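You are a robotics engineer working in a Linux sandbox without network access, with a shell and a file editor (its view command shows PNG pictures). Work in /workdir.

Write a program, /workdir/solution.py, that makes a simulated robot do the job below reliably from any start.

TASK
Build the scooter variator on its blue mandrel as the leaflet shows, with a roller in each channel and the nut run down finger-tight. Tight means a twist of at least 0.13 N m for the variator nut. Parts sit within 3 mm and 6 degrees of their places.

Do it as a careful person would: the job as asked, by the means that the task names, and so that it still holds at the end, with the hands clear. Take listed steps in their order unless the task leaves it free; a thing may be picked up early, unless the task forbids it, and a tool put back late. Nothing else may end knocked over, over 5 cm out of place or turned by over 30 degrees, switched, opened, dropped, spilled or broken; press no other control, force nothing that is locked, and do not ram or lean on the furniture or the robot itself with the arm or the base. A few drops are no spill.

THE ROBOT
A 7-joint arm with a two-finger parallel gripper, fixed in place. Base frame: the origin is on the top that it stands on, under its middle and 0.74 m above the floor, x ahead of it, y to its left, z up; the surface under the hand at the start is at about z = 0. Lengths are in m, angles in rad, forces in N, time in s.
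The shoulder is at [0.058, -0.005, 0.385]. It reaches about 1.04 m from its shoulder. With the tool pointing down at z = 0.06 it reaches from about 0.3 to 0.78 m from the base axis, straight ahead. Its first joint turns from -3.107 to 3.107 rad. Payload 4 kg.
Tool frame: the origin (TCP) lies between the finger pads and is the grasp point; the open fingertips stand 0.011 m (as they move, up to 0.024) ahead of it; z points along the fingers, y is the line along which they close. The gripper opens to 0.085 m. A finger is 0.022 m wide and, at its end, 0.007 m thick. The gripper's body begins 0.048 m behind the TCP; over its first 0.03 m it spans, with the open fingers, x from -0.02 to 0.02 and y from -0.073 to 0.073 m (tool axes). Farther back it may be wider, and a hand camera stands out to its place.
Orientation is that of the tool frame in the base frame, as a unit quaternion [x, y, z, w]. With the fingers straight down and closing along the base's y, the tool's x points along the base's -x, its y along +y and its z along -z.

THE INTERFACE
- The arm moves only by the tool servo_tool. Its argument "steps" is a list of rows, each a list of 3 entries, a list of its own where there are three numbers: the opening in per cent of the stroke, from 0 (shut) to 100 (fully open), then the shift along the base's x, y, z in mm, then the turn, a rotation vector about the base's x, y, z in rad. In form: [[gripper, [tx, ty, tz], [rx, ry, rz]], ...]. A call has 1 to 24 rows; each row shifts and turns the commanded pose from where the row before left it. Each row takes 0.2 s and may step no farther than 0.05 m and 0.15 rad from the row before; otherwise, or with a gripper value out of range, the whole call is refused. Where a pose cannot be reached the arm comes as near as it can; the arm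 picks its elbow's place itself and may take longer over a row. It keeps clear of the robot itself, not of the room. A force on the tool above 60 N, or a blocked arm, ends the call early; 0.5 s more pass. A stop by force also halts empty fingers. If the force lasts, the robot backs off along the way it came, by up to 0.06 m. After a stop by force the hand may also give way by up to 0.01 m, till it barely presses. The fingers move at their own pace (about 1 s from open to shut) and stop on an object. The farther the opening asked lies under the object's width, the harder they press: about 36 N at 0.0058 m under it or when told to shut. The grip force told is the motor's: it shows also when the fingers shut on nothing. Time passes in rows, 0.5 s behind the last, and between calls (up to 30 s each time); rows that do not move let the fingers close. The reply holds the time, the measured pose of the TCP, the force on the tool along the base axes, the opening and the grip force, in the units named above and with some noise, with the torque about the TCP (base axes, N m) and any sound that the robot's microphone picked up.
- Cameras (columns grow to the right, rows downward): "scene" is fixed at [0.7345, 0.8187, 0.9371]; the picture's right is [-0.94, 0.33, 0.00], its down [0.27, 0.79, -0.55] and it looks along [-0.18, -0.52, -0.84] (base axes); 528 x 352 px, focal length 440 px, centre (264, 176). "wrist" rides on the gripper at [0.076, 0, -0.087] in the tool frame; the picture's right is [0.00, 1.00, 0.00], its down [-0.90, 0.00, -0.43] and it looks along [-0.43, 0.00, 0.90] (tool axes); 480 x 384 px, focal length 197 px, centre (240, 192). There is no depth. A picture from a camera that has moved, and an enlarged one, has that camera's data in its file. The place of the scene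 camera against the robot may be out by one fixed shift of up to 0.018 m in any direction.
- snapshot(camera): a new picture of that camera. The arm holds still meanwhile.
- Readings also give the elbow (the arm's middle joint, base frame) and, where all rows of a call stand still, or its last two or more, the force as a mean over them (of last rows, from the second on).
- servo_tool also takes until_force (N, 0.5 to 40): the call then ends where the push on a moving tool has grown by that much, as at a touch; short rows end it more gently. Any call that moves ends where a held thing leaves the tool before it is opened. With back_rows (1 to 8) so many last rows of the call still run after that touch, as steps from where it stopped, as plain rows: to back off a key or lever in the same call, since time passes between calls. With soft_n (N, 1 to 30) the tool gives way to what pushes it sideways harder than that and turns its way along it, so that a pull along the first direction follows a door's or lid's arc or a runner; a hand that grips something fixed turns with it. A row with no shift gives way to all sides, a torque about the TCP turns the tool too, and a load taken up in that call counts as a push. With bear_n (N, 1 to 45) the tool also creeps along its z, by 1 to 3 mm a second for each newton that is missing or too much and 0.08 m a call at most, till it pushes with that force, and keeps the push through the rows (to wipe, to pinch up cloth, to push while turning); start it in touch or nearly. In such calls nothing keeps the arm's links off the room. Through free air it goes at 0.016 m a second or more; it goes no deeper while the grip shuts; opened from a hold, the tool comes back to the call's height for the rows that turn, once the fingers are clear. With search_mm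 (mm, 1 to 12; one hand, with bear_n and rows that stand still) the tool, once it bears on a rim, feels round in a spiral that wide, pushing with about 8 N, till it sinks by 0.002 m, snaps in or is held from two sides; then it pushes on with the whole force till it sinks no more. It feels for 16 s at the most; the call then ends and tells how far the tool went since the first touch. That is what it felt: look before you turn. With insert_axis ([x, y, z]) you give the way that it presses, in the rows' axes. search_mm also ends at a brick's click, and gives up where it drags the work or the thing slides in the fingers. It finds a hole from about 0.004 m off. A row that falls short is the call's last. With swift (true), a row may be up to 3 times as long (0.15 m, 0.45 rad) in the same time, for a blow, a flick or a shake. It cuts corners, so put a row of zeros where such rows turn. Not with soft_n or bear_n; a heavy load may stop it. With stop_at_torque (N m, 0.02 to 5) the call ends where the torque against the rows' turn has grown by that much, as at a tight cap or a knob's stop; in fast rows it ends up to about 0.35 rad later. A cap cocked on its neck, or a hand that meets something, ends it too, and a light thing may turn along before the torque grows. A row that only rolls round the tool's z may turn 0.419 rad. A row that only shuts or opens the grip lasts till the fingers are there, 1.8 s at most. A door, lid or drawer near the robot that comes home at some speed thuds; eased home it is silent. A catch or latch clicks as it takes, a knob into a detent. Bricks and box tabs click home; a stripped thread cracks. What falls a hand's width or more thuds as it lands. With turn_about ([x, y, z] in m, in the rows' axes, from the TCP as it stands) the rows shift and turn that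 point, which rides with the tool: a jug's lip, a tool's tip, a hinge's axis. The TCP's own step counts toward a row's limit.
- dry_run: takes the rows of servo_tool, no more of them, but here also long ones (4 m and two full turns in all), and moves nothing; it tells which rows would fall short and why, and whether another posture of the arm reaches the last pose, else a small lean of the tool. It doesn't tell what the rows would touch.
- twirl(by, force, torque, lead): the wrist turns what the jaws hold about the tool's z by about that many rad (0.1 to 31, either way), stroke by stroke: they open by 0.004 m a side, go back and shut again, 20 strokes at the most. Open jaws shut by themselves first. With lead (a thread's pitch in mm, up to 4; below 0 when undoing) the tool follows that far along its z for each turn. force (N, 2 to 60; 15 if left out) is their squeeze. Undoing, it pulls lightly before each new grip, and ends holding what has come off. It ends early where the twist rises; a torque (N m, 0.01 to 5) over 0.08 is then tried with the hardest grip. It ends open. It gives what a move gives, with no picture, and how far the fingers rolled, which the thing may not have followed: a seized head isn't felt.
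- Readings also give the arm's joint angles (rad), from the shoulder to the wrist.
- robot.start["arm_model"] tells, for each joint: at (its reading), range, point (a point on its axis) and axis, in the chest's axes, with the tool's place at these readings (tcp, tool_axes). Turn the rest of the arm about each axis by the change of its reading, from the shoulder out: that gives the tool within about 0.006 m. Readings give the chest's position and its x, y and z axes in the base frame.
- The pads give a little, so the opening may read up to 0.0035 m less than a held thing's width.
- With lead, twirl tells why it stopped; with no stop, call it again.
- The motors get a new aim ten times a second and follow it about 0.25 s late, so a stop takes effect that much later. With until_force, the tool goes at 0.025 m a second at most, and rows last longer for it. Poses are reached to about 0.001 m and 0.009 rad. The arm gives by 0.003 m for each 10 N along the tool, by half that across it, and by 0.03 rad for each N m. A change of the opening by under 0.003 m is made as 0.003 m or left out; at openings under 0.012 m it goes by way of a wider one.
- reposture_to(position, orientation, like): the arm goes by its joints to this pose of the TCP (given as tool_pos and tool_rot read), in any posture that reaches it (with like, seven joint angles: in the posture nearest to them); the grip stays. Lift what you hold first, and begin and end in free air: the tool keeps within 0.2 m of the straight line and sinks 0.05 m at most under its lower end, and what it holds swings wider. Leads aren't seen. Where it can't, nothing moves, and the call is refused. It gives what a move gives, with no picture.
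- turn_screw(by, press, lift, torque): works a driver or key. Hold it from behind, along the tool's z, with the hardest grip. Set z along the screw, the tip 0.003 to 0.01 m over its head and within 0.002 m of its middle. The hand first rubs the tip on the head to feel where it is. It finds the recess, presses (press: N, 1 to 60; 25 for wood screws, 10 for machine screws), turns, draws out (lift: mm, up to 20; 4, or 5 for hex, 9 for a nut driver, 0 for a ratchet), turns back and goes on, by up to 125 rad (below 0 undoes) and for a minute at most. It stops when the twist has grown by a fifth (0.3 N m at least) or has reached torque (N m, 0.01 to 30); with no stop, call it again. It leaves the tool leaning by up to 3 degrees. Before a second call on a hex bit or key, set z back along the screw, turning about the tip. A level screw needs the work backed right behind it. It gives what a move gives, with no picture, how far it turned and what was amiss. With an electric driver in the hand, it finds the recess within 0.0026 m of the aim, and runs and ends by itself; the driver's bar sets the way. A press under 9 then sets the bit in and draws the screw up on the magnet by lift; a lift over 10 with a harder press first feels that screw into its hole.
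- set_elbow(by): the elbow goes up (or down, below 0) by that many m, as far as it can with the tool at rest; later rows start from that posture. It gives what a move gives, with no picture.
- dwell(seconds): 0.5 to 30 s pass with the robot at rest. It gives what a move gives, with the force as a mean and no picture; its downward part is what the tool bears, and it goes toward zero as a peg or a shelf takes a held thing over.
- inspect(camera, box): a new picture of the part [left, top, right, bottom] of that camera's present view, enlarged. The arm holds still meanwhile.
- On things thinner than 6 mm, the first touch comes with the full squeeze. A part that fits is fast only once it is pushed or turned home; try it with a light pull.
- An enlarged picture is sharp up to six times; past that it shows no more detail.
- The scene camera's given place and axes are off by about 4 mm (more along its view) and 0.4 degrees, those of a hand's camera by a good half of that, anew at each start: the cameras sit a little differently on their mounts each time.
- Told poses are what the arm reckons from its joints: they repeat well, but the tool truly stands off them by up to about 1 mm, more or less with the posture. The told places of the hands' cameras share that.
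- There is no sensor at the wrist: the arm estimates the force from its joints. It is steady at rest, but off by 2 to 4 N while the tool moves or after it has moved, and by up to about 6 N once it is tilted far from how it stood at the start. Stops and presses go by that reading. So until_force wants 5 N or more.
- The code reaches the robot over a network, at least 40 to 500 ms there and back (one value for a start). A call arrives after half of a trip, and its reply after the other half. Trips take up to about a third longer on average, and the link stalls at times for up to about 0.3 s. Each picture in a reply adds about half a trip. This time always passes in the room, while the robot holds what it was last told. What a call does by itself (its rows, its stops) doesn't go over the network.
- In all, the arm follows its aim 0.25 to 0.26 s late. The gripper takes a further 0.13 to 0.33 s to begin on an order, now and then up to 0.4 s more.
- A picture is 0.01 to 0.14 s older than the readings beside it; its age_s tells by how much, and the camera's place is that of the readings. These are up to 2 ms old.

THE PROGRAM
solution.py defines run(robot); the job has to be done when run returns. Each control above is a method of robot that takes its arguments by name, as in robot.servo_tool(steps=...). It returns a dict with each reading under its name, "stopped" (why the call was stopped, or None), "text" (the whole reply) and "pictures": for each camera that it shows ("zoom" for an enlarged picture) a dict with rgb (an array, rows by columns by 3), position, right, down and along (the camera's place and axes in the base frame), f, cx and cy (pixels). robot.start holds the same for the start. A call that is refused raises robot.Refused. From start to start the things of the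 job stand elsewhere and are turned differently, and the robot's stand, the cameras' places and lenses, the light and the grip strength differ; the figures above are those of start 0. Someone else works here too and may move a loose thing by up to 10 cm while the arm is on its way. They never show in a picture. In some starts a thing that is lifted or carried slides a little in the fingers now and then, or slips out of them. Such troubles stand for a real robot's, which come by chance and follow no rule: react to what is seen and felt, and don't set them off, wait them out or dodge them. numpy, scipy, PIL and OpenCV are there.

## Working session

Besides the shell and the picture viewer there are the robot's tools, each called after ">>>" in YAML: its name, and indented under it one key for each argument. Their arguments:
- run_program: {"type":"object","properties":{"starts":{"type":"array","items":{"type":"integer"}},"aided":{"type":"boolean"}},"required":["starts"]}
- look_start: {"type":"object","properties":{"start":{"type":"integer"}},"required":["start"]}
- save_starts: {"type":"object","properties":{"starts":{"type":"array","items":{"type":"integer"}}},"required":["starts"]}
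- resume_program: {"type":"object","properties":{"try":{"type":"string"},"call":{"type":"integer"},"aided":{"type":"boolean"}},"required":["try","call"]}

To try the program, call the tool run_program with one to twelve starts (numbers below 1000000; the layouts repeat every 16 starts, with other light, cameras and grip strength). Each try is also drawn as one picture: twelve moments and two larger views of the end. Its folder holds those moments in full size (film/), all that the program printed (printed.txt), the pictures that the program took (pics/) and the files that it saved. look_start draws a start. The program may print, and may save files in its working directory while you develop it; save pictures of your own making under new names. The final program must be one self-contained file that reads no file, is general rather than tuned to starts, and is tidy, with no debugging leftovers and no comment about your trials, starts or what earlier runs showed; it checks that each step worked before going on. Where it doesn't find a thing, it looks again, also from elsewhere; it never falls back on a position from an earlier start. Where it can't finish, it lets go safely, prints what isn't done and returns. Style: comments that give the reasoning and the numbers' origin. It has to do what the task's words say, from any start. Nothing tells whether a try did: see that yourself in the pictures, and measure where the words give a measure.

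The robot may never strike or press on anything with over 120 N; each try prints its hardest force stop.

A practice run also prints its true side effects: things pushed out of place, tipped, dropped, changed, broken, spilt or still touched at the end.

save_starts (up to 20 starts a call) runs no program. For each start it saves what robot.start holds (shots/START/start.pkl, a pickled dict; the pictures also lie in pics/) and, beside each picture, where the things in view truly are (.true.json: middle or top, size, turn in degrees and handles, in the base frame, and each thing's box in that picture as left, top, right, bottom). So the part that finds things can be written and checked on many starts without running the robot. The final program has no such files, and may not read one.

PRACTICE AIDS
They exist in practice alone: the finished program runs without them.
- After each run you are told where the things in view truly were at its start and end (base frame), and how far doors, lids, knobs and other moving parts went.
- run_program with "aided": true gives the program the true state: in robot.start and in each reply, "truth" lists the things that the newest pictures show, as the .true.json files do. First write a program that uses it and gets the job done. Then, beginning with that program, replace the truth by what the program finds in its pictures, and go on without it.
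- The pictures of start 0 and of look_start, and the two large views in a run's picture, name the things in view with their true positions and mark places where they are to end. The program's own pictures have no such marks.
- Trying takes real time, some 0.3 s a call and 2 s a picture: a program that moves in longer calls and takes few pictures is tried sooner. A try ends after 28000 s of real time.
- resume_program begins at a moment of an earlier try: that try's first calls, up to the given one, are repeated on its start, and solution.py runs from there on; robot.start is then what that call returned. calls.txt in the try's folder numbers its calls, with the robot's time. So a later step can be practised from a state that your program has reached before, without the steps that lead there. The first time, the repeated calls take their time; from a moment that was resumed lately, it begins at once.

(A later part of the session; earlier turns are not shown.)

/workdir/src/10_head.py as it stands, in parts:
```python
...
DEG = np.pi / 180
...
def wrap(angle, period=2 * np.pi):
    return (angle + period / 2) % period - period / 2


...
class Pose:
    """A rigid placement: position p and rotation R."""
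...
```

```bash
cd /workdir && cat src/50_bench.py src/60_grips.py && cat dev/off.py dev/t_chk.py
```

```text
# ---------------------------------------------------------------------------------------------
# The bench: what lies where, and where there is room for the hand
# ---------------------------------------------------------------------------------------------

# How a part looks from above: the radius of the largest circle in its patch of colour (mm), its
# chroma less the bench's, its log lightness less the bench's, and the patch's height (mm).
LOOKS = {DOG: (21.6, -0.20, 0.26, -0.21, 8), FINNED: (58.1, -0.21, 0.24, 0.40, 10),
         SHIM: (14.7, 0.12, -0.28, 0.27, 15), BOSS: (13.2, -0.19, 0.20, 0.25, 25),
         SLIDING: (60.2, -0.20, 0.24, 0.07, 23), ROLLER: (10.5, -0.05, -0.55, 0.34, 11),
         RAMP: (41.0, -0.05, -0.32, 0.31, 5), GUIDE: (7.5, 0.50, 0.16, 0.13, 11),
         COLLAR: (12.6, -0.55, 0.54, 0.08, 10), WASHER: (14.6, -0.21, 0.20, 0.55, 15),
         NUT: (11.7, -0.04, -0.31, 0.07, 8)}
BENCH_CHROMA = np.array([0.22, -0.21])   # the brown top in neutral light; measured anew in a run
WALL = 0.34                              # the leaflets' stands are about 0.3 m high


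def misfit(part, features):
    """How unlike the part a patch is, in squared spreads."""
    expected = np.array(LOOKS[part][:4])
    return float((((features - expected) / [1.2 + 0.05 * expected[0], 0.09, 0.1, 0.2]) ** 2).sum())


def drum(centre, radius, height):
    """Points round an upright cylinder that stands on the bench."""
    return np.array([[*(centre + radius * heading(k * np.pi / 8))[:2], z]
                     for k in range(16) for z in (0, height)])


class Sighting:
    """A patch of colour on the bench that may be a part, averaged over the pictures that show it."""

    def __init__(self, p, features, weight):
        self.p, self.features, self.weight = p, features, weight
        self.alone = 1.0        # the share of bare bench round it
        self.setbacks = 0

    @property
    def kind(self):
        return min(LOOKS, key=lambda part: misfit(part, self.features))

    @property
    def height(self):
        return self.kind.height + (0.014 if self.kind in (SHIM, WASHER) else 0.005)

    def merge(self, other):
        self.weight += other.weight
        self.alone = max(self.alone, other.alone)
        self.p = self.p + (other.p - self.p) * other.weight / self.weight
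        self.features = self.features + (other.features - self.features) * other.weight / self.weight


class Bench:
    """Sightings of loose things, and a height map of everything else."""

    ORIGIN, CELL, CELLS = np.array([-0.7, -0.8]), 0.004, 480
    LEVELS = np.r_[0, 0.008, 0.017, np.arange(0.03, 0.155, 0.015), 0.2, 0.25, 0.3, WALL]

    def __init__(self):
        self.chroma = BENCH_CHROMA
        self.sightings = []
        self.heights = self.gaps = None

    def learn_colour(self, pictures):
        chroma = np.vstack([picture.chroma[::4, ::4].reshape(-1, 2) for picture in pictures])
        for radius in (0.2, 0.12, 0.08):
            self.chroma = np.median(chroma[np.linalg.norm(chroma - self.chroma, axis=1) < radius], 0)

    def bare(self, picture, coolest, also=False):
        """The pixels that show the bench, with its shadows and wooden racks. coolest bounds the
        shift toward grey: sheen on the bench reaches 0.12, the wall in shade begins at 0.08."""
        red, blue = np.moveaxis(cv2.GaussianBlur(picture.chroma, (0, 0), 0.8) - self.chroma, 2, 0)
        labels = ndimage.label(((np.hypot(red, blue) < 0.17) & (blue - red < coolest * 1.41)) | also)[0]
        # Small brown patches are drawings on the leaflets.
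        return (labels > 0) & (np.bincount(labels.ravel())[labels] > 3000)

    @staticmethod
    def hues(colour):
        """Masks of the parts' colours, from the chroma less the bench's."""
        red, blue = colour[..., 0], colour[..., 1]
        cool = (blue - red) / 1.41
        return {"blue": (cool > 0.5) & (blue > 0.25), "red": (red > 0.25) & (blue > -0.1),
                "yellow": (blue < -0.19) & (red > -0.3),
                "grey": (cool > 0.13) & (cool < 0.5) & (blue > 0.45 * cool)}

    def sight(self, picture, known=()):
        """Brings the sightings up to date. known are bodies that aren't loose parts."""
        cell, cells, z = 0.0015, 600, 0.012
        origin = picture.camera.p[:2] - cell * cells / 2
        hand = [picture.tool.apply(box_corners(*box)) for box in hand_boxes(picture.width)[:8]]
        layers = np.dstack([picture.chroma - self.chroma, np.log(picture.smooth.mean(2) + 4),
                            ~picture.silhouette([*hand, *known]), picture.smooth.max(2) > 245,
                            self.bare(picture, 0.12)])
        grid = picture.on_grid(layers, origin, cell, cells, z)
        framed, shown, glare = grid[..., 2] > 1.4, grid[..., 3] > 0.99, grid[..., 4] > 0.5
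        bare, hues = grid[..., 5] > 0.5, self.hues(grid)
        rows, columns = np.indices(bare.shape)

        def surroundings(centre, radius):
            u, v = np.round(centre).astype(int)
            reach = int(1.4 * radius + 12)
            window = np.s_[max(v - reach, 0):max(v + reach, 0), max(u - reach, 0):max(u + reach, 0)]
            return window, np.hypot(columns[window] - u, rows[window] - v)

        for old in self.sightings[:]:
            radius = old.features[0] * MM / cell
            at = picture.on_plane(picture.project(old.p), z)[:2]
            window, distance = surroundings((at - origin) / cell, radius)
            inside = distance < radius
            if inside.sum() > 2.5 * radius ** 2:
                # Glare can bleach metal to the bench's hue, but leaves it the lighter.
                light = grid[window][..., 2]
                empty = (bare & shown)[window] & (light < np.median(light) + 0.25)
                if empty[inside].mean() > 0.85:
                    self.sightings.remove(old)
        taken = []
        for mask in hues.values():
            for centre, radius in inscribed_circles(mask & shown, cell):
                window, distance = surroundings(centre, radius)
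                inside = (distance < radius - 0.5) & mask[window]
                # The ramp plate's rim lies 13 mm outside the circle between its notches.
                large = radius * cell > 0.03
                rim = radius + (9 if large and mask is hues["yellow"] else 1)
                ring = (np.abs(distance - rim - 5) < 2) & shown[window]
                bench, other = ring & bare[window], ring & (mask | hues["grey"])[window]
                # A part has bare bench round it, unlike a leaflet's corner or its drawings.
                if (inside.sum() < 5 or not framed[window][distance < radius + 2].all()
                        or bench.sum() < max(0.35 * ring.sum(), 20, (2 - large) * other.sum())
                        or any(np.linalg.norm(centre - c) < r + 0.5 * radius for c, r in taken)):
                    continue
                features = np.r_[radius * cell / MM, np.median(grid[window][inside][:, :3], 0)]
                features[3] -= np.median(grid[window][bench][:, 2])
                new = Sighting(np.r_[origin + centre * cell, z], features, 0.0)
                if misfit(new.kind, features) < 16:
                    taken.append((centre, radius))
                    new.p = picture.on_plane(picture.project(new.p), LOOKS[new.kind][4] * MM)
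                    way = picture.camera.p - new.p
                    # Near and steep views without glare count most.
                    new.weight = (way[2] / (way @ way)) ** 4 * (1.1 - glare[window][inside].mean())
                    new.alone = bench.sum() / ring.sum()
                    self.add(new)

    def add(self, new):
        for old in self.sightings:
            if (flat_distance(old.p, new.p) < 0.008 + 0.4 * new.features[0] * MM
                    and np.linalg.norm(old.features[1:3] - new.features[1:3]) < 0.3):
                return old.merge(new)
        self.sightings.append(new)

    def forget(self, point, radius):
        self.sightings = [old for old in self.sightings if flat_distance(old.p, point) > radius]

    def candidates(self, part):
        """The sightings that may be this part, likeliest first."""
        def doubt(sighting):
            own = misfit(part, sighting.features)
            return (2 * own - misfit(sighting.kind, sighting.features) + 10 * (1 - sighting.alone)
                    + 2 * sighting.setbacks)

        return sorted((s for s in self.sightings if misfit(part, s.features) < 16), key=doubt)

    def chart(self, pictures, known):
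        """Wherever a picture shows bare bench, the line of sight is free. So each cell is as high
        as the lowest level that such a line crosses, and a cell that none crosses is a wall."""
        grid = self.ORIGIN, self.CELL, self.CELLS
        heights = np.full((self.CELLS,) * 2, WALL)
        votes = np.zeros((3, *heights.shape))
        loose = [drum(s.p, s.kind.radius + 0.005, s.height) for s in self.sightings
                 if s.alone > 0.85]
        for picture in pictures:
            colour = cv2.GaussianBlur(picture.chroma, (0, 0), 0.8) - self.chroma
            accounted = picture.silhouette([*known, *loose])
            free = ndimage.binary_erosion(self.bare(picture, 0.07, accounted), border_value=1)
            for level in self.LEVELS[self.LEVELS < 0.16]:
                crossed = picture.on_grid(free, *grid, level) > 0.9
                heights[crossed] = np.minimum(heights[crossed], level)
            # Racks are nearly the bench's colour, and what lies on them can be seen past.
            wood = (colour[..., 1] < -0.07) & (colour[..., 0] < 0.06) & ~accounted
            for vote, mask, level in zip(votes, (free | True, wood, ~free), (0.01, 0.005, 0.014)):
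                vote += picture.on_grid(mask, *grid, level)
        for vote, height in zip(votes[1:], self.LEVELS[1:]):
            heights = np.maximum(heights, height * (vote > 0.6 * votes[0] + 0.1))
        self.set_heights(heights)

    def set_heights(self, heights):
        # Most walls are leaflets, which lean back by 20 degrees, or just the bench's edge.
        leaning = np.maximum(self.spacing(heights > 0.02) / np.tan(20 * DEG), 0.017)
        self.heights = heights
        self.gaps = [np.array([self.spacing(chart <= level) for level in self.LEVELS])
                     for chart in (heights, np.minimum(heights, leaning))]

    def claim(self, fit):
        """Takes a part off the map, where it stands if it was overlooked in the first sweep."""
        rows, columns = np.indices(self.heights.shape) * self.CELL
        x, y = fit.middle[:2] - self.ORIGIN
        outside = np.hypot(columns - x, rows - y) - fit.part.radius
        if (self.heights[outside < 0] > 0.01).mean() > 0.5:
            self.set_heights(self.heights * (outside > 0.008))

    def spacing(self, mask):
        """For each cell, the distance to the nearest one outside the mask."""
        steps = cv2.distanceTransform(mask.astype(np.uint8), cv2.DIST_L2, 5)
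        return np.clip((steps - 0.5) * self.CELL, 0, 1)

    def gap(self, points, leaning=False):
        """The least level distance from the points to anything on the map."""
        column, row = np.clip(np.round((points[:, :2] - self.ORIGIN) / self.CELL).astype(int),
                              0, self.CELLS - 1).T
        level = np.maximum(np.searchsorted(self.LEVELS, points[:, 2]) - 1, 0)
        return float(self.gaps[leaning][level, row, column].min())


def inscribed_circles(mask, cell):
    """Centres and radii (in cells) of the locally largest circles in the mask, largest first.
    They tell touching things apart. Bores, up to 800 mm^2, are filled in first."""
    holes = ndimage.label(~mask)[0]
    filled = mask | (np.bincount(holes.ravel())[holes] * cell ** 2 < 8e-4)
    depth = cv2.distanceTransform(filled.astype(np.uint8), cv2.DIST_L2, 5)
    smooth = cv2.GaussianBlur(depth, (0, 0), 1.5)
    peaks = (smooth >= cv2.dilate(smooth, np.ones((5, 5)))) & (depth * cell > 0.005)
    peaks &= depth * cell < 0.07
    return [(np.array([u, v]), float(depth[v, u]))
            for v, u in sorted(np.argwhere(peaks), key=lambda at: -smooth[tuple(at)])]


# ---------------------------------------------------------------------------------------------
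# How the parts lie and how they are held
# ---------------------------------------------------------------------------------------------

ON_SIDE = turn([0, np.pi / 2, 0])
UPSIDE_DOWN = turn([np.pi, 0, 0])
REST_HEIGHT = 0.014

# How high over a part's underside the fingers end, best first (mm): as deep as the part and its
# seat allow, so that it can slide a little and still be held. The large parts are wider than
# the jaws and are held by their hubs; shim and washer stand out over their rails.
FINGER_FLOORS = {DOG: (1, 4), FINNED: (21.2,), SHIM: (-6.5, -3), BOSS: (12,), SLIDING: (22.4,),
                 ROLLER: (1.5, 5), RAMP: (7.5,), GUIDE: (9,), COLLAR: (2, 5), WASHER: (-6.5, -3),
                 NUT: (4,)}
GRIP_WIDTHS = {DOG: 45.4, FINNED: 30.2, SHIM: 30.2, BOSS: 24, SLIDING: 36.2, ROLLER: 20,
               RAMP: 30.2, GUIDE: 18, COLLAR: 26, WASHER: 28.2, NUT: 22}


def stances(part):
    """The ways in which the part can lie, the usual one first."""
    on_flange = turn([0, 103 * DEG, 0])
    attitudes = {ROLLER: [ON_SIDE, np.eye(3)], BOSS: [np.eye(3), ON_SIDE],
                 COLLAR: [np.eye(3), ON_SIDE],
                 NUT: [np.eye(3), UPSIDE_DOWN, on_flange, on_flange @ turn(30 * DEG * UP)],
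                 GUIDE: [np.eye(3), UPSIDE_DOWN, ON_SIDE, turn([np.pi / 2, 0, 0]),
                         turn([-np.pi / 2, 0, 0])]}
    poses = [part.stance(R) for R in attitudes.get(part, [np.eye(3)])]
    return [upright(REST_HEIGHT * UP), *poses] if part in (SHIM, WASHER) else poses


def righted(part, pose):
    """Rings and the dog are the same either way up: the description whose z points upward."""
    if part in (DOG, SHIM, BOSS, COLLAR, WASHER, ROLLER) and pose.R[2, 2] < 0:
        return pose @ Pose(2 * part.middle, UPSIDE_DOWN)
    return pose


def quarter_turns(part, pose):
    """How many quarter turns the part lacks to lie as it is built in."""
    turns = int(round(righted(part, pose).lean / (np.pi / 2)))
    return 1 - turns if part is ROLLER else turns


def closing_lines(part, pose):
    """The level directions along which the jaws can close on the part, each with its width."""
    width = 2 * part.radius if part is NUT and pose.lean > 1 else GRIP_WIDTHS[part] * MM
    if part is GUIDE:
        lines = [(pose.R[:, 1], width), (pose.R[:, 0], 0.014)]
    elif abs(pose.R[2, 2]) > 0.7:
        lines = [(heading(pose.yaw + angle), width)
                 for angle in np.arange(0, np.pi - 0.01, part.period if part in (DOG, NUT) else 15 * DEG)]
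    else:
        lines = [(np.cross(UP, pose.R[:, 2]), width)]
        lines += [(pose.R[:, 2], part.height)] if part is ROLLER else []
    return [(bearing(line), width) for line, width in lines if abs(line[2]) < 0.5]


def fingertips_at(point, yaw, tilt, width):
    """The tool pose that has the middle of the fingertips at the point."""
    R = tool_axes(yaw, tilt)
    return Pose(point - tip_z(width) * R[:, 2], R)


def pinch(fit, yaw, tilt, width, floor, reach=np.inf):
    """The tool pose whose pads end at height floor and cover the part's middle. Tilted pads touch
    it near their lowest corner; their other corner goes at most reach beyond the middle."""
    sine, cosine = abs(np.sin(tilt)), np.cos(tilt)
    inset = min(PAD_HALF_WIDTH * cosine, 0.0013 * cosine / max(sine, 1e-6))
    ahead = min(2 * PAD_HALF_WIDTH * cosine - inset, reach) - PAD_HALF_WIDTH * cosine
    tips = fit.middle + np.sign(tilt) * ahead * heading(yaw)
    return fingertips_at(np.array([*tips[:2], floor + PAD_HALF_WIDTH * sine]), yaw, tilt, width)


class Grip:
    """A way to take a part: the tool's pose, the part's width there, and the turn about the
    closing line that is to follow before it is set down again (None if it is built in as held)."""

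    def __init__(self, tool, width, cost, turn_over=None):
        self.tool, self.width, self.cost, self.turn_over = tool, width, cost, turn_over
        self.opening, self.way_out = width + 0.012, None


def grips(fit):
    """All grips on the part where it lies, with a cost for being less sure than the best."""
    part, pose = fit.part, righted(fit.part, fit.pose)
    outline = pose.apply(part.corners)
    bottom, lacking = outline[:, 2].min(), quarter_turns(part, pose)
    for line, width in closing_lines(part, pose):
        proper = lacking == 0 and np.isclose(width, part.height if part is ROLLER else GRIP_WIDTHS[part] * MM)
        for yaw in (line + np.pi / 2, line - np.pi / 2):
            for tilt in np.arange(-42, 59, 5) * DEG + 2 * DEG:
                if proper and part is ROLLER:
                    # Its middle lies on the tool's axis, so that any tilt will do for the channel.
                    for cost, depth in enumerate((0.004, 0.0015)):
                        tips = fit.middle + depth * tool_axes(yaw, tilt)[:, 2]
                        yield Grip(fingertips_at(tips, yaw, tilt, width), width, 0.4 * cost)
                elif lacking == 0:
                    for cost, floor in enumerate(FINGER_FLOORS[part]):
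                        tool = pinch(fit, yaw, tilt, width, max(bottom + floor * MM, 0.0004))
                        yield Grip(tool, width, 0.4 * cost, None if proper else 0.0)
                elif not -30 * DEG < tilt < 44 * DEG:
                    # A quarter turn later the camera has to be clear of the bench, too.
                    # The side that the fingers point to comes to lie below.
                    ahead = np.sign(tilt) * heading(yaw)
                    turned = pose.turned(np.cross(UP, ahead) * np.pi / 2, fit.middle)
                    if quarter_turns(part, turned) < lacking:
                        reach = ((outline - fit.middle) @ ahead).max() - 0.002
                        tool = pinch(fit, yaw, tilt, width, bottom + 0.002, reach)
                        yield Grip(tool, width, 0.0, -np.sign(tilt) * np.pi / 2)
"offline helpers"
import sys,glob,json,os,time
src=''.join(open(f).read() for f in sorted(glob.glob('/workdir/src/*.py')))
exec(compile(src,'solution','exec'))
from PIL import Image
np.set_printoptions(precision=4,suppress=True,linewidth=200)
NOM=Pose(CAMERA_AT,np.column_stack([[0,1,0],[-np.cos(CAMERA_DIP),0,-np.sin(CAMERA_DIP)],[-np.sin(CAMERA_DIP),0,np.cos(CAMERA_DIP)]]))
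def loadpic(path,width=0.085,mount=Pose(np.zeros(3))):
    path=path.replace('.png','')
    j=json.load(open(path+'.json')); d={k:(np.array(v) if isinstance(v,list) else v) for k,v in j.items()}
    d['rgb']=np.array(Image.open(path+'.png').convert('RGB'))
    cam=Pose(d['position'],np.column_stack([d['right'],d['down'],d['along']]))
    p=Picture(d,cam@NOM.inverse(),width,mount); p.path=path; return p
def overlay(pic,part,pose,others=(),s=1,text=''):
    im=cv2.resize(pic.rgb.astype(np.uint8),None,fx=s,fy=s,interpolation=cv2.INTER_CUBIC)
    if pose is not None:
        P,T=visible_edges(pic,part,pose,others)
        if len(P):
            px,n=edge_normals(pic,pose,P,T); o,su=match_edges(pic,px,n,3)
            for u,a,b in zip((px+0.5)*s-0.5,o,su):
                cv2.circle(im,(int(round(u[0])),int(round(u[1]))),1 if s>1 else 0,(0,255,0) if b>0.5 and abs(a)<1.6 else (255,0,255),-1)
    cv2.putText(im,text,(3,14),0,0.5,(255,255,255),1)
    return im
def sheet(ims,out='/workdir/pics/a.png',cols=4,scale=1):
    ims=list(ims)
    while len(ims)%cols: ims.append(ims[0]*0)
    M=np.vstack([np.hstack(ims[i:i+cols]) for i in range(0,len(ims),cols)])
    if scale!=1: M=cv2.resize(M,None,fx=scale,fy=scale,interpolation=cv2.INTER_AREA)
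    Image.fromarray(M).save(out)
def truth(s):
    T={}
    for c in ('scene','wrist'):
        for t in json.load(open(f'/workdir/shots/{s%16}/pics/000_{c}.true.json'))['things']: T[(t['name'],tuple(t['centre']))]=t
    return list(T.values())
import pickle
PARTS={p.name:p for p in (MANDREL,REST,*LOOKS)}
def loaddbg(path):
    if not os.path.exists(path): path=sorted(glob.glob('/workdir/runs/'+path+'*.pkl'))[0]
    d=pickle.load(open(path,'rb')); told=Pose(*d['told'])
    raw=dict(rgb=cv2.imdecode(d['jpg'],1),position=told.p,right=told.R[:,0],down=told.R[:,1],along=told.R[:,2],f=d['f'],cx=d['centre'][0]+.5,cy=d['centre'][1]+.5)
    p=Picture(raw,Pose(*d['tool']),d['width'],told.inverse()@Pose(*d['camera'])); p.path=path
    p.fit=d['fit'] and Fit(PARTS[d['fit'][0]],Pose(*d['fit'][1:])); p.others=[(PARTS[n],Pose(a,b)) for n,a,b in d['others']]
    return p
def crop(pic,point,half,s,items=(),text=''):
    "enlarged crop round a 3D point with (part,pose) edges drawn"
    c=pic.project(point); A=np.array([[s,0,half*s-c[0]*s],[0,s,half*s-c[1]*s]])
    im=cv2.warpAffine(pic.rgb.astype(np.uint8),A,(int(2*half*s),)*2,flags=cv2.INTER_CUBIC)
    for k,(part,pose) in enumerate(items):
        P=pose.apply(visible_edges(pic,part,pose)[0]) if isinstance(part,Part) else pose.apply(part)
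        for u in (pic.project(P)-c+half)*s: cv2.circle(im,(int(round(u[0])),int(round(u[1]))),1,[(0,255,0),(0,255,255),(255,0,255)][k%3],-1)
    cv2.putText(im,text,(3,14),0,0.5,(255,255,255),1)
    return im
from off import *
import collections
S=collections.defaultdict(list)
HUE={ROLLER:'yellow',GUIDE:'red',SHIM:'yellow'}
def hue(p,fit,chroma):
    P=fit.pose.apply(visible_edges(p,fit.part,fit.pose,p.others)[0])
    if len(P)<5: return 0
    return Bench.hues(p.chroma-chroma)[HUE[fit.part]][p.silhouette([P])].mean()
import zlib
for run in sorted(glob.glob('/workdir/runs/018*')):
    chroma=pickle.loads(zlib.decompress(open(run+'/state_00.bin','rb').read()))['chroma']
    for f in sorted(glob.glob(run+'/d*check*.pkl')):
        p=loaddbg(f); part=p.fit.part
        fit=refine([p],part,p.fit.pose,(1e-5,)*6,p.others,reaches=(2,))
        S[part.name].append(round(float(fit.share),2))
        if part in HUE: S[part.name+' hue'].append(round(float(hue(p,fit,chroma)),2))
        if part in (ROLLER,GUIDE):
            sl=[w for q,w in p.others if q is SLIDING][0]
            for a in (range(30,360,60) if part is ROLLER else range(0,360,120)):
                seat=sl@upright([0,0,0],a*DEG)@(ROLLER_SEAT if part is ROLLER else GUIDE_SEAT)
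                if all(flat_distance(seat.p,w.p)>0.015 for q,w in p.others+[(part,p.fit.pose)] if q is part):
                    e=best_fit([refine([p],part,g,(0.001,0.001,0.002,0.05,0.05,0.05),p.others) for g in search(p,part,[seat],0.001,p.others)])
                    if e: S[part.name+' empty'].append(round(float(e.share),2)); S[part.name+' empty hue'].append(round(float(hue(p,e,chroma)),2))
    for f in sorted(glob.glob(run+'/d*find_starter.pkl'))[:1]: print(run[-8:],'dog yaw',wrap(loaddbg(f).fit.pose.yaw,30*DEG)/DEG,[wrap(t['yaw'],30) for t in truth(int(run.split('start')[1])) if 'dog' in t['name']])
for k,v in S.items(): print(k,len(v),sorted(v)[:5],sorted(v)[-5:])
```

```bash
cd /workdir && ls runs | tail -12 && awk '/== slide guide/,/== spacer/' runs/018_start1/log.txt | grep -v "  go t" | cut -c1-200 | head -60; awk '/== nut/,/xxxx/' runs/018_start1/log.txt | grep -v "  go t" | cut -c1-330
```

```text
015_start2
016_start1
016_start3
017_start3
018_start0
018_start1
018_start11
018_start15
018_start2
018_start4
018_start6
018_start7
== slide guide 0 t 1004
  d077_find_slide 0.809 at [544.2 -52.4 7.8] []
  grip cost 0.219 yaw/tilt -145 0 open 0.03 turn None r 0.487
  d078_hover_slide 0.847 at [544.2 -52.2 7.8] [0.05 0.20 -0.03]
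  lower  miss [-0.00 0.12 -0.09] [0.5, -2.1, 2.5]
  closed 17.9 for 18 33.2
  d079_hand_slide 0.796 at [644.8 260.3 129.7] [-0.19 0.03 0.21] [-0.02 0.48 -0.13]
  d080_turn_ramp 0.862 at [632.2 215.3 106.9] 0.139 [-0.36 -0.05 98.2]
  d081_turn_sliding 0.767 at [631.9 215.2 88.4] -0.0161 [-0.67 -0.08 67.2]
  lower  miss [-0.40 -0.83 -0.35] [-1.0, -2.3, 1.7]
  lower  miss [0.42 0.11 0.17] [-1.5, -3.7, 4.5]
  reached -1.83 over seat; planned -1.39e-14
  d082_turn_ramp 0.795 at [632.2 215.0 106.3] -0.121 [-0.44 -0.27 97.7]
  d083_turn_sliding 0.828 at [631.9 215.1 88.1] 0.0714 [-0.74 -0.21 66.9]
  d084_check_slide 0.876 at [645.3 260.9 102.4] [0.15 0.59 0.47] 73.6
STATE 13 call 524
== slide guide 0 t 1128
  d085_find_slide 0.884 at [348.7 132.6 7.8] []
  grip cost 0.293 yaw/tilt 166 0 open 0.03 turn None r 0.318
  d086_hover_slide 0.865 at [348.4 132.9 7.9] [-0.37 0.31 0.13]
  lower  miss [-0.78 0.30 0.12] [1.8, -2.0, 3.7]
  closed 17.9 for 18 33.8
  d087_hand_slide 0.82 at [663.3 181.1 129.9] [-0.51 -0.01 0.16] [-0.51 0.30 -0.16]
  d088_turn_ramp 0.88 at [632.2 215.4 106.8] -0.0508 [-0.39 0.07 98.2]
  d089_turn_sliding 0.751 at [631.8 215.1 88.3] -0.0221 [-0.80 -0.18 67.1]
  lower  miss [-0.07 -0.23 -0.30] [1.2, -1.0, 1.6]
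  lower  miss [0.50 0.34 0.25] [0.2, -1.4, 5.3]
  reached -1.75 over seat; planned 1.39e-14
  d090_turn_ramp 0.911 at [632.3 216.0 106.4] 1.62 [-0.24 0.66 97.8]
  d091_turn_sliding 0.822 at [632.1 215.3 88.1] -0.462 [-0.45 -0.01 66.9]
  d092_check_slide 0.906 at [664.3 180.8 102.2] [-0.11 -0.06 0.22] -46.6
STATE 14 call 555
== slide guide 0 t 1243
  d093_find_slide 0.9 at [458.0 319.0 8.0] []
  grip cost 0.541 yaw/tilt -130 -10 open 0.03 turn None r 0.507
  d094_hover_slide 0.848 at [457.8 318.8 7.8] [-0.26 -0.19 -0.20]
  lower  miss [0.08 0.18 0.41] [-0.9, -0.5, 2.3]
  closed 17.9 for 18 33.8
  d095_hand_slide 0.822 at [585.9 204.5 127.0] [0.02 0.01 2.6] [0.22 -0.00 -0.12]
  d096_turn_ramp 0.964 at [632.3 215.8 106.6] -2.62 [-0.28 0.53 97.9]
  d097_turn_sliding 0.849 at [631.8 215.2 88.2] 0.0374 [-0.80 -0.14 67.0]
  lower  miss [0.36 -0.23 -0.29] [0.8, -2.0, 2.3]
  lower  miss [0.27 0.71 0.83] [3.9, -2.4, 4.9]
  reached -1.17 over seat; planned 0
  d098_turn_ramp 0.695 at [631.9 215.2 107.4] 3.01 [-0.67 -0.06 98.7]
  d099_turn_sliding 0.875 at [632.5 215.3 88.2] -0.875 [-0.10 0.03 67.1]
  d100_check_slide 0.888 at [586.2 205.2 101.7] [-0.24 -0.13 -0.43] -168
STATE 15 call 588
== spacer collar 0 t 1362
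== nut 0 t 1519
  d114_find_nut 0.945 at [674.4 361.8 6.5] [('copper shim', np.float64(0.36), np.float64(-4.296)), ('roller', np.float64(0.58), np.float64(57.203))]
  grip cost 0.00831 yaw/tilt -28.5 0 open 0.034 turn None r 0.713
  d115_hover_nut 0.953 at [674.6 361.8 6.7] [0.15 -0.04 0.27]
  lower  miss [-0.05 0.03 -0.32] [-0.6, -0.5, 0.9]
  closed 22 for 22 34.2
  d116_hand_nut 0.783 at [631.8 216.1 165.3] [0.24 -0.03 0.38] [0.34 0.60 0.54]
  d117_turn_ramp 0.914 at [632.6 215.9 106.6] 4.73 [-0.01 0.54 97.9]
  d118_turn_sliding 0.838 at [632.0 215.5 88.3] -0.0292 [-0.57 0.21 67.1]
  lower stopped in row 5: the force on the tool changed by as much a miss [0.59 0.11 7.2] [1.4, -2.5, 1.6]
  reached 7.19 over seat; planned 9
twirl time: 1646.7 | tool_pos: [0.633, 0.2162, 0.1618] | tool_rot: [-0.579, 0.815, 0.003, 0.001] | ft_force: [0.1, -2.1, 1.1] | mean force: [0.12, -2.14, 1.23] | torque: [0.18, 0.01, -0.05] | width: 0.0327 | grip_force: 0.1 | joint angles: [0.574, 0.976, 0.473, 1.169, -0.445, 1.094, -1.986] | elbow: [0.3571, 0.185, 0.6179] | che
twirl time: 1719.5 | tool_pos: [0.6332, 0.2156, 0.1588] | tool_rot: [0.828, -0.561, -0.004, 0.008] | ft_force: [0.6, -2.0, 0.1] | mean force: [0.59, -2.1, 0.19] | torque: [0.21, 0.18, -0.01] | width: 0.0327 | grip_force: 0.0 | joint angles: [0.494, 0.97, 0.293, 1.14, -0.269, 1.084, -1.384] | elbow: [0.369, 0.1599, 0.6211] | ches
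twirl time: 1772.8 | tool_pos: [0.6329, 0.2156, 0.1582] | tool_rot: [0.999, -0.035, 0.002, -0.001] | ft_force: [1.2, -0.6, 1.3] | mean force: [1.15, -0.55, 1.23] | torque: [-0.12, 0.23, 0.01] | width: 0.0331 | grip_force: 0.0 | joint angles: [0.367, 0.948, 0.019, 1.166, -0.017, 1.025, -0.417] | elbow: [0.381, 0.1168, 0.6299] | c
twirl time: 1786.6 | tool_pos: [0.6327, 0.2157, 0.158] | tool_rot: [0.998, -0.068, 0.001, -0.002] | ft_force: [0.3, -3.1, 2.2] | mean force: [0.27, -3.13, 2.21] | torque: [0.47, -0.03, 0.04] | width: 0.0293 | grip_force: 0.1 | joint angles: [0.374, 0.948, 0.035, 1.166, -0.035, 1.025, -0.473] | elbow: [0.38, 0.12, 0.63] | chest p
  d119_check_nut 0.924 at [631.9 215.1 137.5] [-0.63 -0.77 1.3] 52.3
```

```bash
cd /workdir && for s in 6 11 7; do echo "--- $s"; awk '/== ramp/,/== spacer/' runs/018_start$s/log.txt | grep -E "==|turn|lower|reached|SETBACK|check" | cut -c1-170 | head -70; done
```

```text
--- 6
== ramp plate 0 t 793
  grip cost 0.00672 yaw/tilt 16.9 0 open 0.0422 turn None r 0.332
  lower  miss [0.18 -0.08 0.25] [2.2, 1.4, 0.0]
  d074_turn_sliding 0.812 at [491.6 144.3 88.3] 0.0644 [0.32 -0.22 67.1]
  lower  miss [-0.01 0.39 1.8] [-0.1, 3.1, 3.8]
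  reached -0.175 over seat; planned -1.39e-14
  d075_check_ramp 0.971 at [491.2 144.6 106.1] [-0.06 0.04 -0.59] -47.5
== slide guide 0 t 853
  grip cost 0.478 yaw/tilt -33.3 20 open 0.03 turn None r 0.432
  lower  miss [-0.70 -0.27 -0.12] [-0.5, 0.5, 0.4]
  d079_turn_ramp 0.904 at [491.0 144.4 107.9] -0.184 [-0.30 -0.11 99.1]
  d080_turn_sliding 0.972 at [491.4 143.9 88.3] -0.0664 [0.07 -0.66 67.1]
  lower  miss [-0.07 -0.16 -0.79] [2.2, 2.3, -0.3]
  lower  miss [0.67 0.19 0.64] [0.5, 1.9, 0.2]
  reached -1.39 over seat; planned -2.78e-14
  d081_turn_ramp 0.821 at [491.1 143.8 106.4] -1.08 [-0.15 -0.78 97.7]
  d082_turn_sliding 0.843 at [491.6 143.9 88.2] -0.899 [0.28 -0.60 66.9]
  d083_check_slide 0.898 at [506.9 189.4 103.3] [0.51 0.74 1.3] 72.8
== slide guide 0 t 955
  grip cost 0.289 yaw/tilt 21.8 -15 open 0.03 turn None r 0.205
  lower  miss [0.26 0.31 -0.07] [-0.2, 3.5, 1.2]
  d087_turn_ramp 0.96 at [490.9 144.5 106.8] -0.172 [-0.40 -0.06 98.0]
  d088_turn_sliding 0.893 at [491.3 144.3 88.3] -0.0143 [-0.00 -0.26 67.1]
  lower  miss [1.0 -0.25 2.8] [0.9, 2.8, 5.6]
  lower stopped in row 3: the force on the tool changed by as much a miss [1.2 -0.11 13.9] [0.9, 3.0, 3.3]
  reached 11.9 over seat; planned 0
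  d090_turn_ramp 0.961 at [490.7 145.0 106.7] 1.3 [-0.56 0.48 97.9]
  d091_turn_sliding 0.887 at [490.5 145.0 88.2] 1.42 [-0.79 0.48 66.9]
  lower  miss [1.4 -0.41 2.5] [1.4, 2.7, 4.6]
  lower stopped in row 3: the force on the tool changed by as much a miss [1.7 -0.10 14.1] [2.1, 2.8, 3.8]
  reached 12.1 over seat; planned -1.39e-14
  d093_turn_ramp 0.733 at [491.1 145.0 107.0] 4.15 [-0.23 0.46 98.3]
  d094_turn_sliding 0.825 at [490.6 145.2 88.5] -0.665 [-0.68 0.65 67.3]
  lower  miss [1.3 -0.04 2.1] [0.9, 1.5, 4.5]
  lower stopped in row 3: the force on the tool changed by as much a miss [1.3 -0.64 13.4] [0.1, -0.8, 4.1]
  reached 11.4 over seat; planned -2.78e-14
  d096_turn_ramp 0.961 at [490.7 144.9 107.0] -1.12 [-0.57 0.41 98.2]
  d097_turn_sliding 0.855 at [490.5 144.9 88.5] 3.63 [-0.79 0.40 67.2]
  lower  miss [0.27 0.61 0.11] [1.4, 2.4, 1.0]
  lower  miss [0.28 -0.39 0.92] [0.6, 1.8, 0.3]
  reached -1.09 over seat; planned 0
  d098_turn_ramp 0.88 at [490.6 144.9 106.5] 2.52 [-0.65 0.37 97.8]
  d099_turn_sliding 0.868 at [490.6 144.8 88.2] -0.389 [-0.66 0.27 67.0]
  d100_check_slide 0.919 at [524.6 111.7 102.3] [0.26 -0.16 0.17] -45.2
== slide guide 0 t 1079
  grip cost 0.763 yaw/tilt 133 0 open 0.03 turn None r 0.331
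  lower  miss [0.63 0.02 0.14] [0.1, 2.3, 1.6]
  d104_turn_ramp 0.898 at [490.9 144.8 106.6] -2.39 [-0.41 0.30 97.8]
  d105_turn_sliding 0.765 at [490.9 144.9 88.4] 0.0482 [-0.46 0.32 67.2]
  lower  miss [-0.18 -0.25 -0.38] [0.0, 3.2, 0.4]
  lower  miss [0.36 0.13 0.76] [0.2, 2.0, 2.9]
  reached -1.24 over seat; planned 0
  d106_turn_ramp 0.844 at [491.8 145.0 106.8] -2.58 [0.53 0.49 98.0]
  d107_turn_sliding 0.84 at [491.2 144.9 88.5] 0.317 [-0.10 0.38 67.2]
  d108_check_slide 0.884 at [446.6 132.1 102.3] [0.79 0.18 -0.04] -165
== spacer collar 0 t 1180
--- 11
== ramp plate 0 t 920
  grip cost 0.0011 yaw/tilt -6.55 0 open 0.0422 turn None r 0.489
SETBACK it isn't where it was at [542.1 78.7 76.7]
== ramp plate 1 t 952
  grip cost 1.1 yaw/tilt 43.9 5 open 0.0422 turn None r 0.435
  lower  miss [-0.01 0.11 -0.19] [-0.2, 1.5, 2.6]
  d080_turn_sliding 0.735 at [632.5 215.0 87.8] 0.0253 [-0.53 -0.38 66.9]
  lower  miss [0.57 0.15 1.9] [-0.2, 0.0, 2.8]
  reached -0.107 over seat; planned -1.39e-14
  d081_check_ramp 0.86 at [632.9 216.2 107.1] [-0.13 0.80 0.70] -45.8
== slide guide 0 t 1018
  grip cost 0.115 yaw/tilt -99.5 0 open 0.03 turn None r 0.521
  lower  miss [0.94 0.17 -0.03] [-0.4, 0.5, 1.9]
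  d085_turn_ramp 0.751 at [632.9 215.1 105.9] -0.318 [-0.19 -0.32 97.5]
  d086_turn_sliding 0.852 at [632.6 214.8 87.9] -0.0506 [-0.42 -0.59 67.0]
  lower  miss [-0.55 -0.48 -1.5] [1.3, 2.1, 1.7]
  lower  miss [0.24 0.11 0.82] [-0.8, 0.9, 4.1]
  reached -1.18 over seat; planned -2.78e-14
  d087_turn_ramp 0.737 at [632.8 214.9 106.2] -0.51 [-0.26 -0.46 97.8]
  d088_turn_sliding 0.847 at [632.8 214.9 87.8] -0.462 [-0.25 -0.46 66.9]
  d089_check_slide 0.874 at [646.0 260.4 102.5] [0.01 0.25 0.71] 73.8
== slide guide 0 t 1132
  grip cost 0.564 yaw/tilt -173 -15 open 0.03 turn None r 0.467
  lower  miss [-0.64 -0.07 0.03] [-0.1, 0.6, 1.1]
  d093_turn_ramp 0.88 at [632.7 215.6 106.1] -0.11 [-0.38 0.27 97.7]
  d094_turn_sliding 0.84 at [632.7 215.4 87.7] -0.024 [-0.37 0.04 66.8]
  lower  miss [0.21 0.12 1.3] [-0.6, -0.1, 0.6]
  lower  miss [-0.33 -0.34 0.86] [-0.1, -0.8, 4.2]
  reached -1.1 over seat; planned -1.39e-14
  d095_turn_ramp 0.584 at [633.7 215.3 107.0] -1.32 [0.61 -0.01 98.6]
  d096_turn_sliding 0.823 at [632.6 215.1 87.8] -1.18 [-0.50 -0.25 66.8]
  d097_check_slide 0.901 at [663.2 181.2 100.6] [-1.3 0.76 -1.1] -47.7
== slide guide 0 t 1229
  grip cost 0.536 yaw/tilt -128 -10 open 0.03 turn None r 0.453
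  lower  miss [0.31 0.01 -0.15] [0.0, 0.7, 1.4]
  d101_turn_ramp 0.916 at [633.1 216.1 106.3] 0.171 [0.04 0.67 97.9]
  d102_turn_sliding 0.823 at [633.0 215.3 88.0] 0.0743 [-0.05 -0.06 67.1]
  lower  miss [-0.12 -0.28 -0.30] [0.0, 0.1, 2.1]
  lower  miss [0.09 0.41 0.36] [-0.6, 0.4, 4.9]
  reached -1.61 over seat; planned 0
  d103_turn_ramp 0.568 at [633.3 215.4 106.5] 1.53 [0.24 0.06 98.1]
  d104_turn_sliding 0.852 at [633.1 215.9 87.7] -1.13 [0.06 0.47 66.8]
  d105_check_slide 0.877 at [587.2 206.8 101.2] [0.25 0.42 -0.39] -169
== spacer collar 0 t 1341
--- 7
== ramp plate 0 t 699
  grip cost 0.00622 yaw/tilt 13.4 0 open 0.0422 turn None r 0.543
  lower  miss [0.05 1.1 0.76] [0.8, 0.5, 0.7]
  d076_turn_sliding 0.835 at [246.5 500.0 88.7] 0.0418 [0.73 0.16 67.1]
  lower  miss [-0.57 -0.05 2.5] [-0.6, -1.1, 4.2]
  reached 0.537 over seat; planned -1.39e-14
  d077_check_ramp 0.954 at [245.7 499.8 106.5] [-0.12 -0.07 -0.59] 123
== slide guide 0 t 754
SETBACK there is no room for the fingers at [253.9 374.3 221.1]
== slide guide 1 t 812
  grip cost 0.409 yaw/tilt 173 -10 open 0.03 turn None r 0.444
  lower  miss [-0.01 -0.17 -0.35] [-0.1, 0.0, 0.2]
  d082_turn_ramp 0.904 at [245.6 499.4 107.1] -0.0596 [-0.18 -0.49 98.0]
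  d083_turn_sliding 0.783 at [246.1 499.9 88.8] -0.0736 [0.29 -0.03 67.2]
  lower  miss [0.03 0.05 -0.29] [0.7, 0.4, 1.3]
  lower  miss [0.29 0.15 0.41] [-0.4, -0.3, 2.6]
  reached -1.57 over seat; planned 0
  d084_turn_ramp 0.639 at [245.8 499.9 107.1] -1.35 [-0.02 -0.03 98.0]
  d085_turn_sliding 0.558 at [246.2 500.1 88.7] -0.409 [0.39 0.24 67.2]
  d086_check_slide 0.886 at [219.7 540.6 103.0] [-1.5 0.48 0.43] 123
== slide guide 0 t 882
  grip cost 1.44 yaw/tilt -57.6 35 open 0.03 turn None r 0.576
  lower  miss [0.08 0.94 -0.11] [0.6, 0.1, 0.6]
  d090_turn_ramp 0.767 at [245.3 499.7 107.2] 5.04 [-0.51 -0.24 98.1]
  d091_turn_sliding 0.895 at [246.0 500.0 88.5] -0.131 [0.17 0.13 66.9]
  lower  miss [-0.30 0.06 -0.16] [0.0, 0.4, 0.4]
  lower  miss [0.02 0.63 -0.42] [1.4, -0.3, 0.5]
  reached 5.57 over seat; planned 6
  d092_turn_ramp 0.878 at [245.5 500.0 106.8] 2.91 [-0.30 0.11 97.8]
  d093_turn_sliding 0.847 at [246.2 500.2 88.5] 4 [0.36 0.29 66.9]
  d094_check_slide 0.903 at [293.8 505.4 103.0] [0.76 0.35 0.63] 5.94
== slide guide 0 t 957
SETBACK there is no room for the fingers at [302.1 481.5 231.7]
== slide guide 1 t 1001
SETBACK there is no room for the fingers at [312.9 467.2 231.7]
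== slide guide 2 t 1041
SETBACK there is no room for the fingers at [308.7 480.5 232.5]
== slide guide 3 t 1155
SETBACK there is no room for the fingers at [311.1 480.3 247.1]
== slide guide 4 t 1272
SETBACK there is no room for the fingers at [310.9 479.0 230.9]
== slide guide 5 t 1390
SETBACK there is no room for the fingers at [314.2 474.1 231.9]
```

```bash
cd /workdir && ls runs/018_start1 | grep -v "^d[0-9]" | grep -v state; cat runs/018_start1/printed.txt | tail; grep -E "turn_sliding|mount" runs/018_start6/log.txt | tail -5; python - <<'E'
import sys; sys.path.insert(0,'dev')
from off import *
for s in (1,6,11):
    import zlib
    st=pickle.loads(zlib.decompress(open(f'runs/018_start{s}/state_17.bin','rb').read()))
    m=Pose(*st['mandrel']); print(s,'mandrel yaw',m.yaw/DEG,[(n,round(wrap(Pose(*w).yaw-m.yaw-np.pi/2,60*DEG)/DEG,1)) for n,w in st['built'] if n[:4] in('slid','ramp')])
E
cat dev/t_yaw.py; cat shots/1/pics/000_scene.true.json | head -c 1500
```

```text
calls.txt
film
film.png
log.txt
map.png
pics
printed.txt
solution.py
The variator is built.
  d105_turn_sliding 0.765 at [490.9 144.9 88.4] 0.0482 [-0.46 0.32 67.2]
  d107_turn_sliding 0.84 at [491.2 144.9 88.5] 0.317 [-0.10 0.38 67.2]
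  d113_turn_sliding 0.764 at [491.2 144.9 88.3] -0.0377 [-0.13 0.40 67.1]
  d120_turn_sliding 0.766 at [490.9 144.9 88.4] 0.0229 [-0.38 0.34 67.1]
  d126_turn_sliding 0.848 at [491.0 144.8 88.2] -0.0033 [-0.29 0.26 67.0]
1 mandrel yaw 44.993321335543726 [('slide guide', -1.4), ('slide guide', -1.9), ('slide guide', -2.7), ('ramp plate', -5.2), ('sliding face', -2.7)]
6 mandrel yaw 45.1290592910876 [('slide guide', -3.5), ('slide guide', 0.5), ('slide guide', 0.8), ('ramp plate', -3.1), ('sliding face', 0.8)]
11 mandrel yaw 45.11288082700272 [('slide guide', -1.3), ('slide guide', -2.5), ('slide guide', -3.5), ('ramp plate', -6.2), ('sliding face', -3.6)]
from off import *
for run in sys.argv[1:]:
    out=[]
    for f in sorted(glob.glob(f'/workdir/runs/{run}/d*_sliding.pkl')+glob.glob(f'/workdir/runs/{run}/d*_ramp.pkl')):
        if 'turn' in f or 'check' in f:
            d=pickle.load(open(f,'rb')); m=[o for o in d['others'] if o[0]=='mandrel'][0]
            y=wrap(bearing(d['fit'][2][:,0])-bearing(m[2][:,0])-np.pi/2,np.pi/3)/DEG
            out.append('%s%.1f'%('R' if 'ramp' in f else 's',y))
    print(run,' '.join(out))
{"time_s": 0.0, "things": [{"name": "starter dog", "centre": [0.52, 0.28, 0.005], "size": [0.045, 0.045, 0.01], "yaw": -23.0, "tilt": 0, "foot_top_z": [0.0, 0.01], "box": [270, 171, 287, 189]}, {"name": "finned drive face", "centre": [0.619, 0.505, 0.016], "size": [0.116, 0.116, 0.031], "yaw": -105.0, "tilt": 0, "foot_top_z": [0.0, 0.031], "box": [231, 248, 278, 296]}, {"name": "copper shim", "centre": [0.456, 0.199, 0.015], "size": [0.03, 0.03, 0.002], "yaw": -154.0, "tilt": 0, "foot_top_z": [0.014, 0.016], "box": [291, 141, 302, 152]}, {"name": "long drive boss", "centre": [0.689, 0.303, 0.018], "size": [0.024, 0.024, 0.035], "yaw": 172.0, "tilt":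 0, "foot_top_z": [0.0, 0.035], "box": [210, 191, 221, 203]}, {"name": "sliding face", "centre": [0.808, 0.336, 0.021], "size": [0.116, 0.115, 0.042], "yaw": -133.0, "tilt": 0, "foot_top_z": [0.0, 0.042], "box": [147, 194, 194, 240]}, {"name": "roller weight", "centre": [0.635, -0.004, 0.01], "size": [0.02, 0.015, 0.02], "yaw": 52.0, "tilt": 0, "foot_top_z": [0.0, 0.02], "box": [217, 86, 225, 95]}, {"name": "roller weight", "centre": [0.553, -0.144, 0.01], "size": [0.02, 0.015, 0.02], "yaw": -134.0, "tilt": 0, "foot_top_z": [0.0, 0.02], "box": [238, 40, 246, 48]}, {"name": "roller weight", "centre": [0.607, 0.328, 0.01], "size": [0.02, 0.015, 0.02], "yaw": -145.0, "tilt": 0, "foot_top_z": [0.0, 0.02], "box": [244, 197, 253, 207]}, {"name": "roller weight", "centre": [0.446, 0.061, 0.01], "size": [0.02, 0.015, 0.02], "yaw": -168.0, 
```

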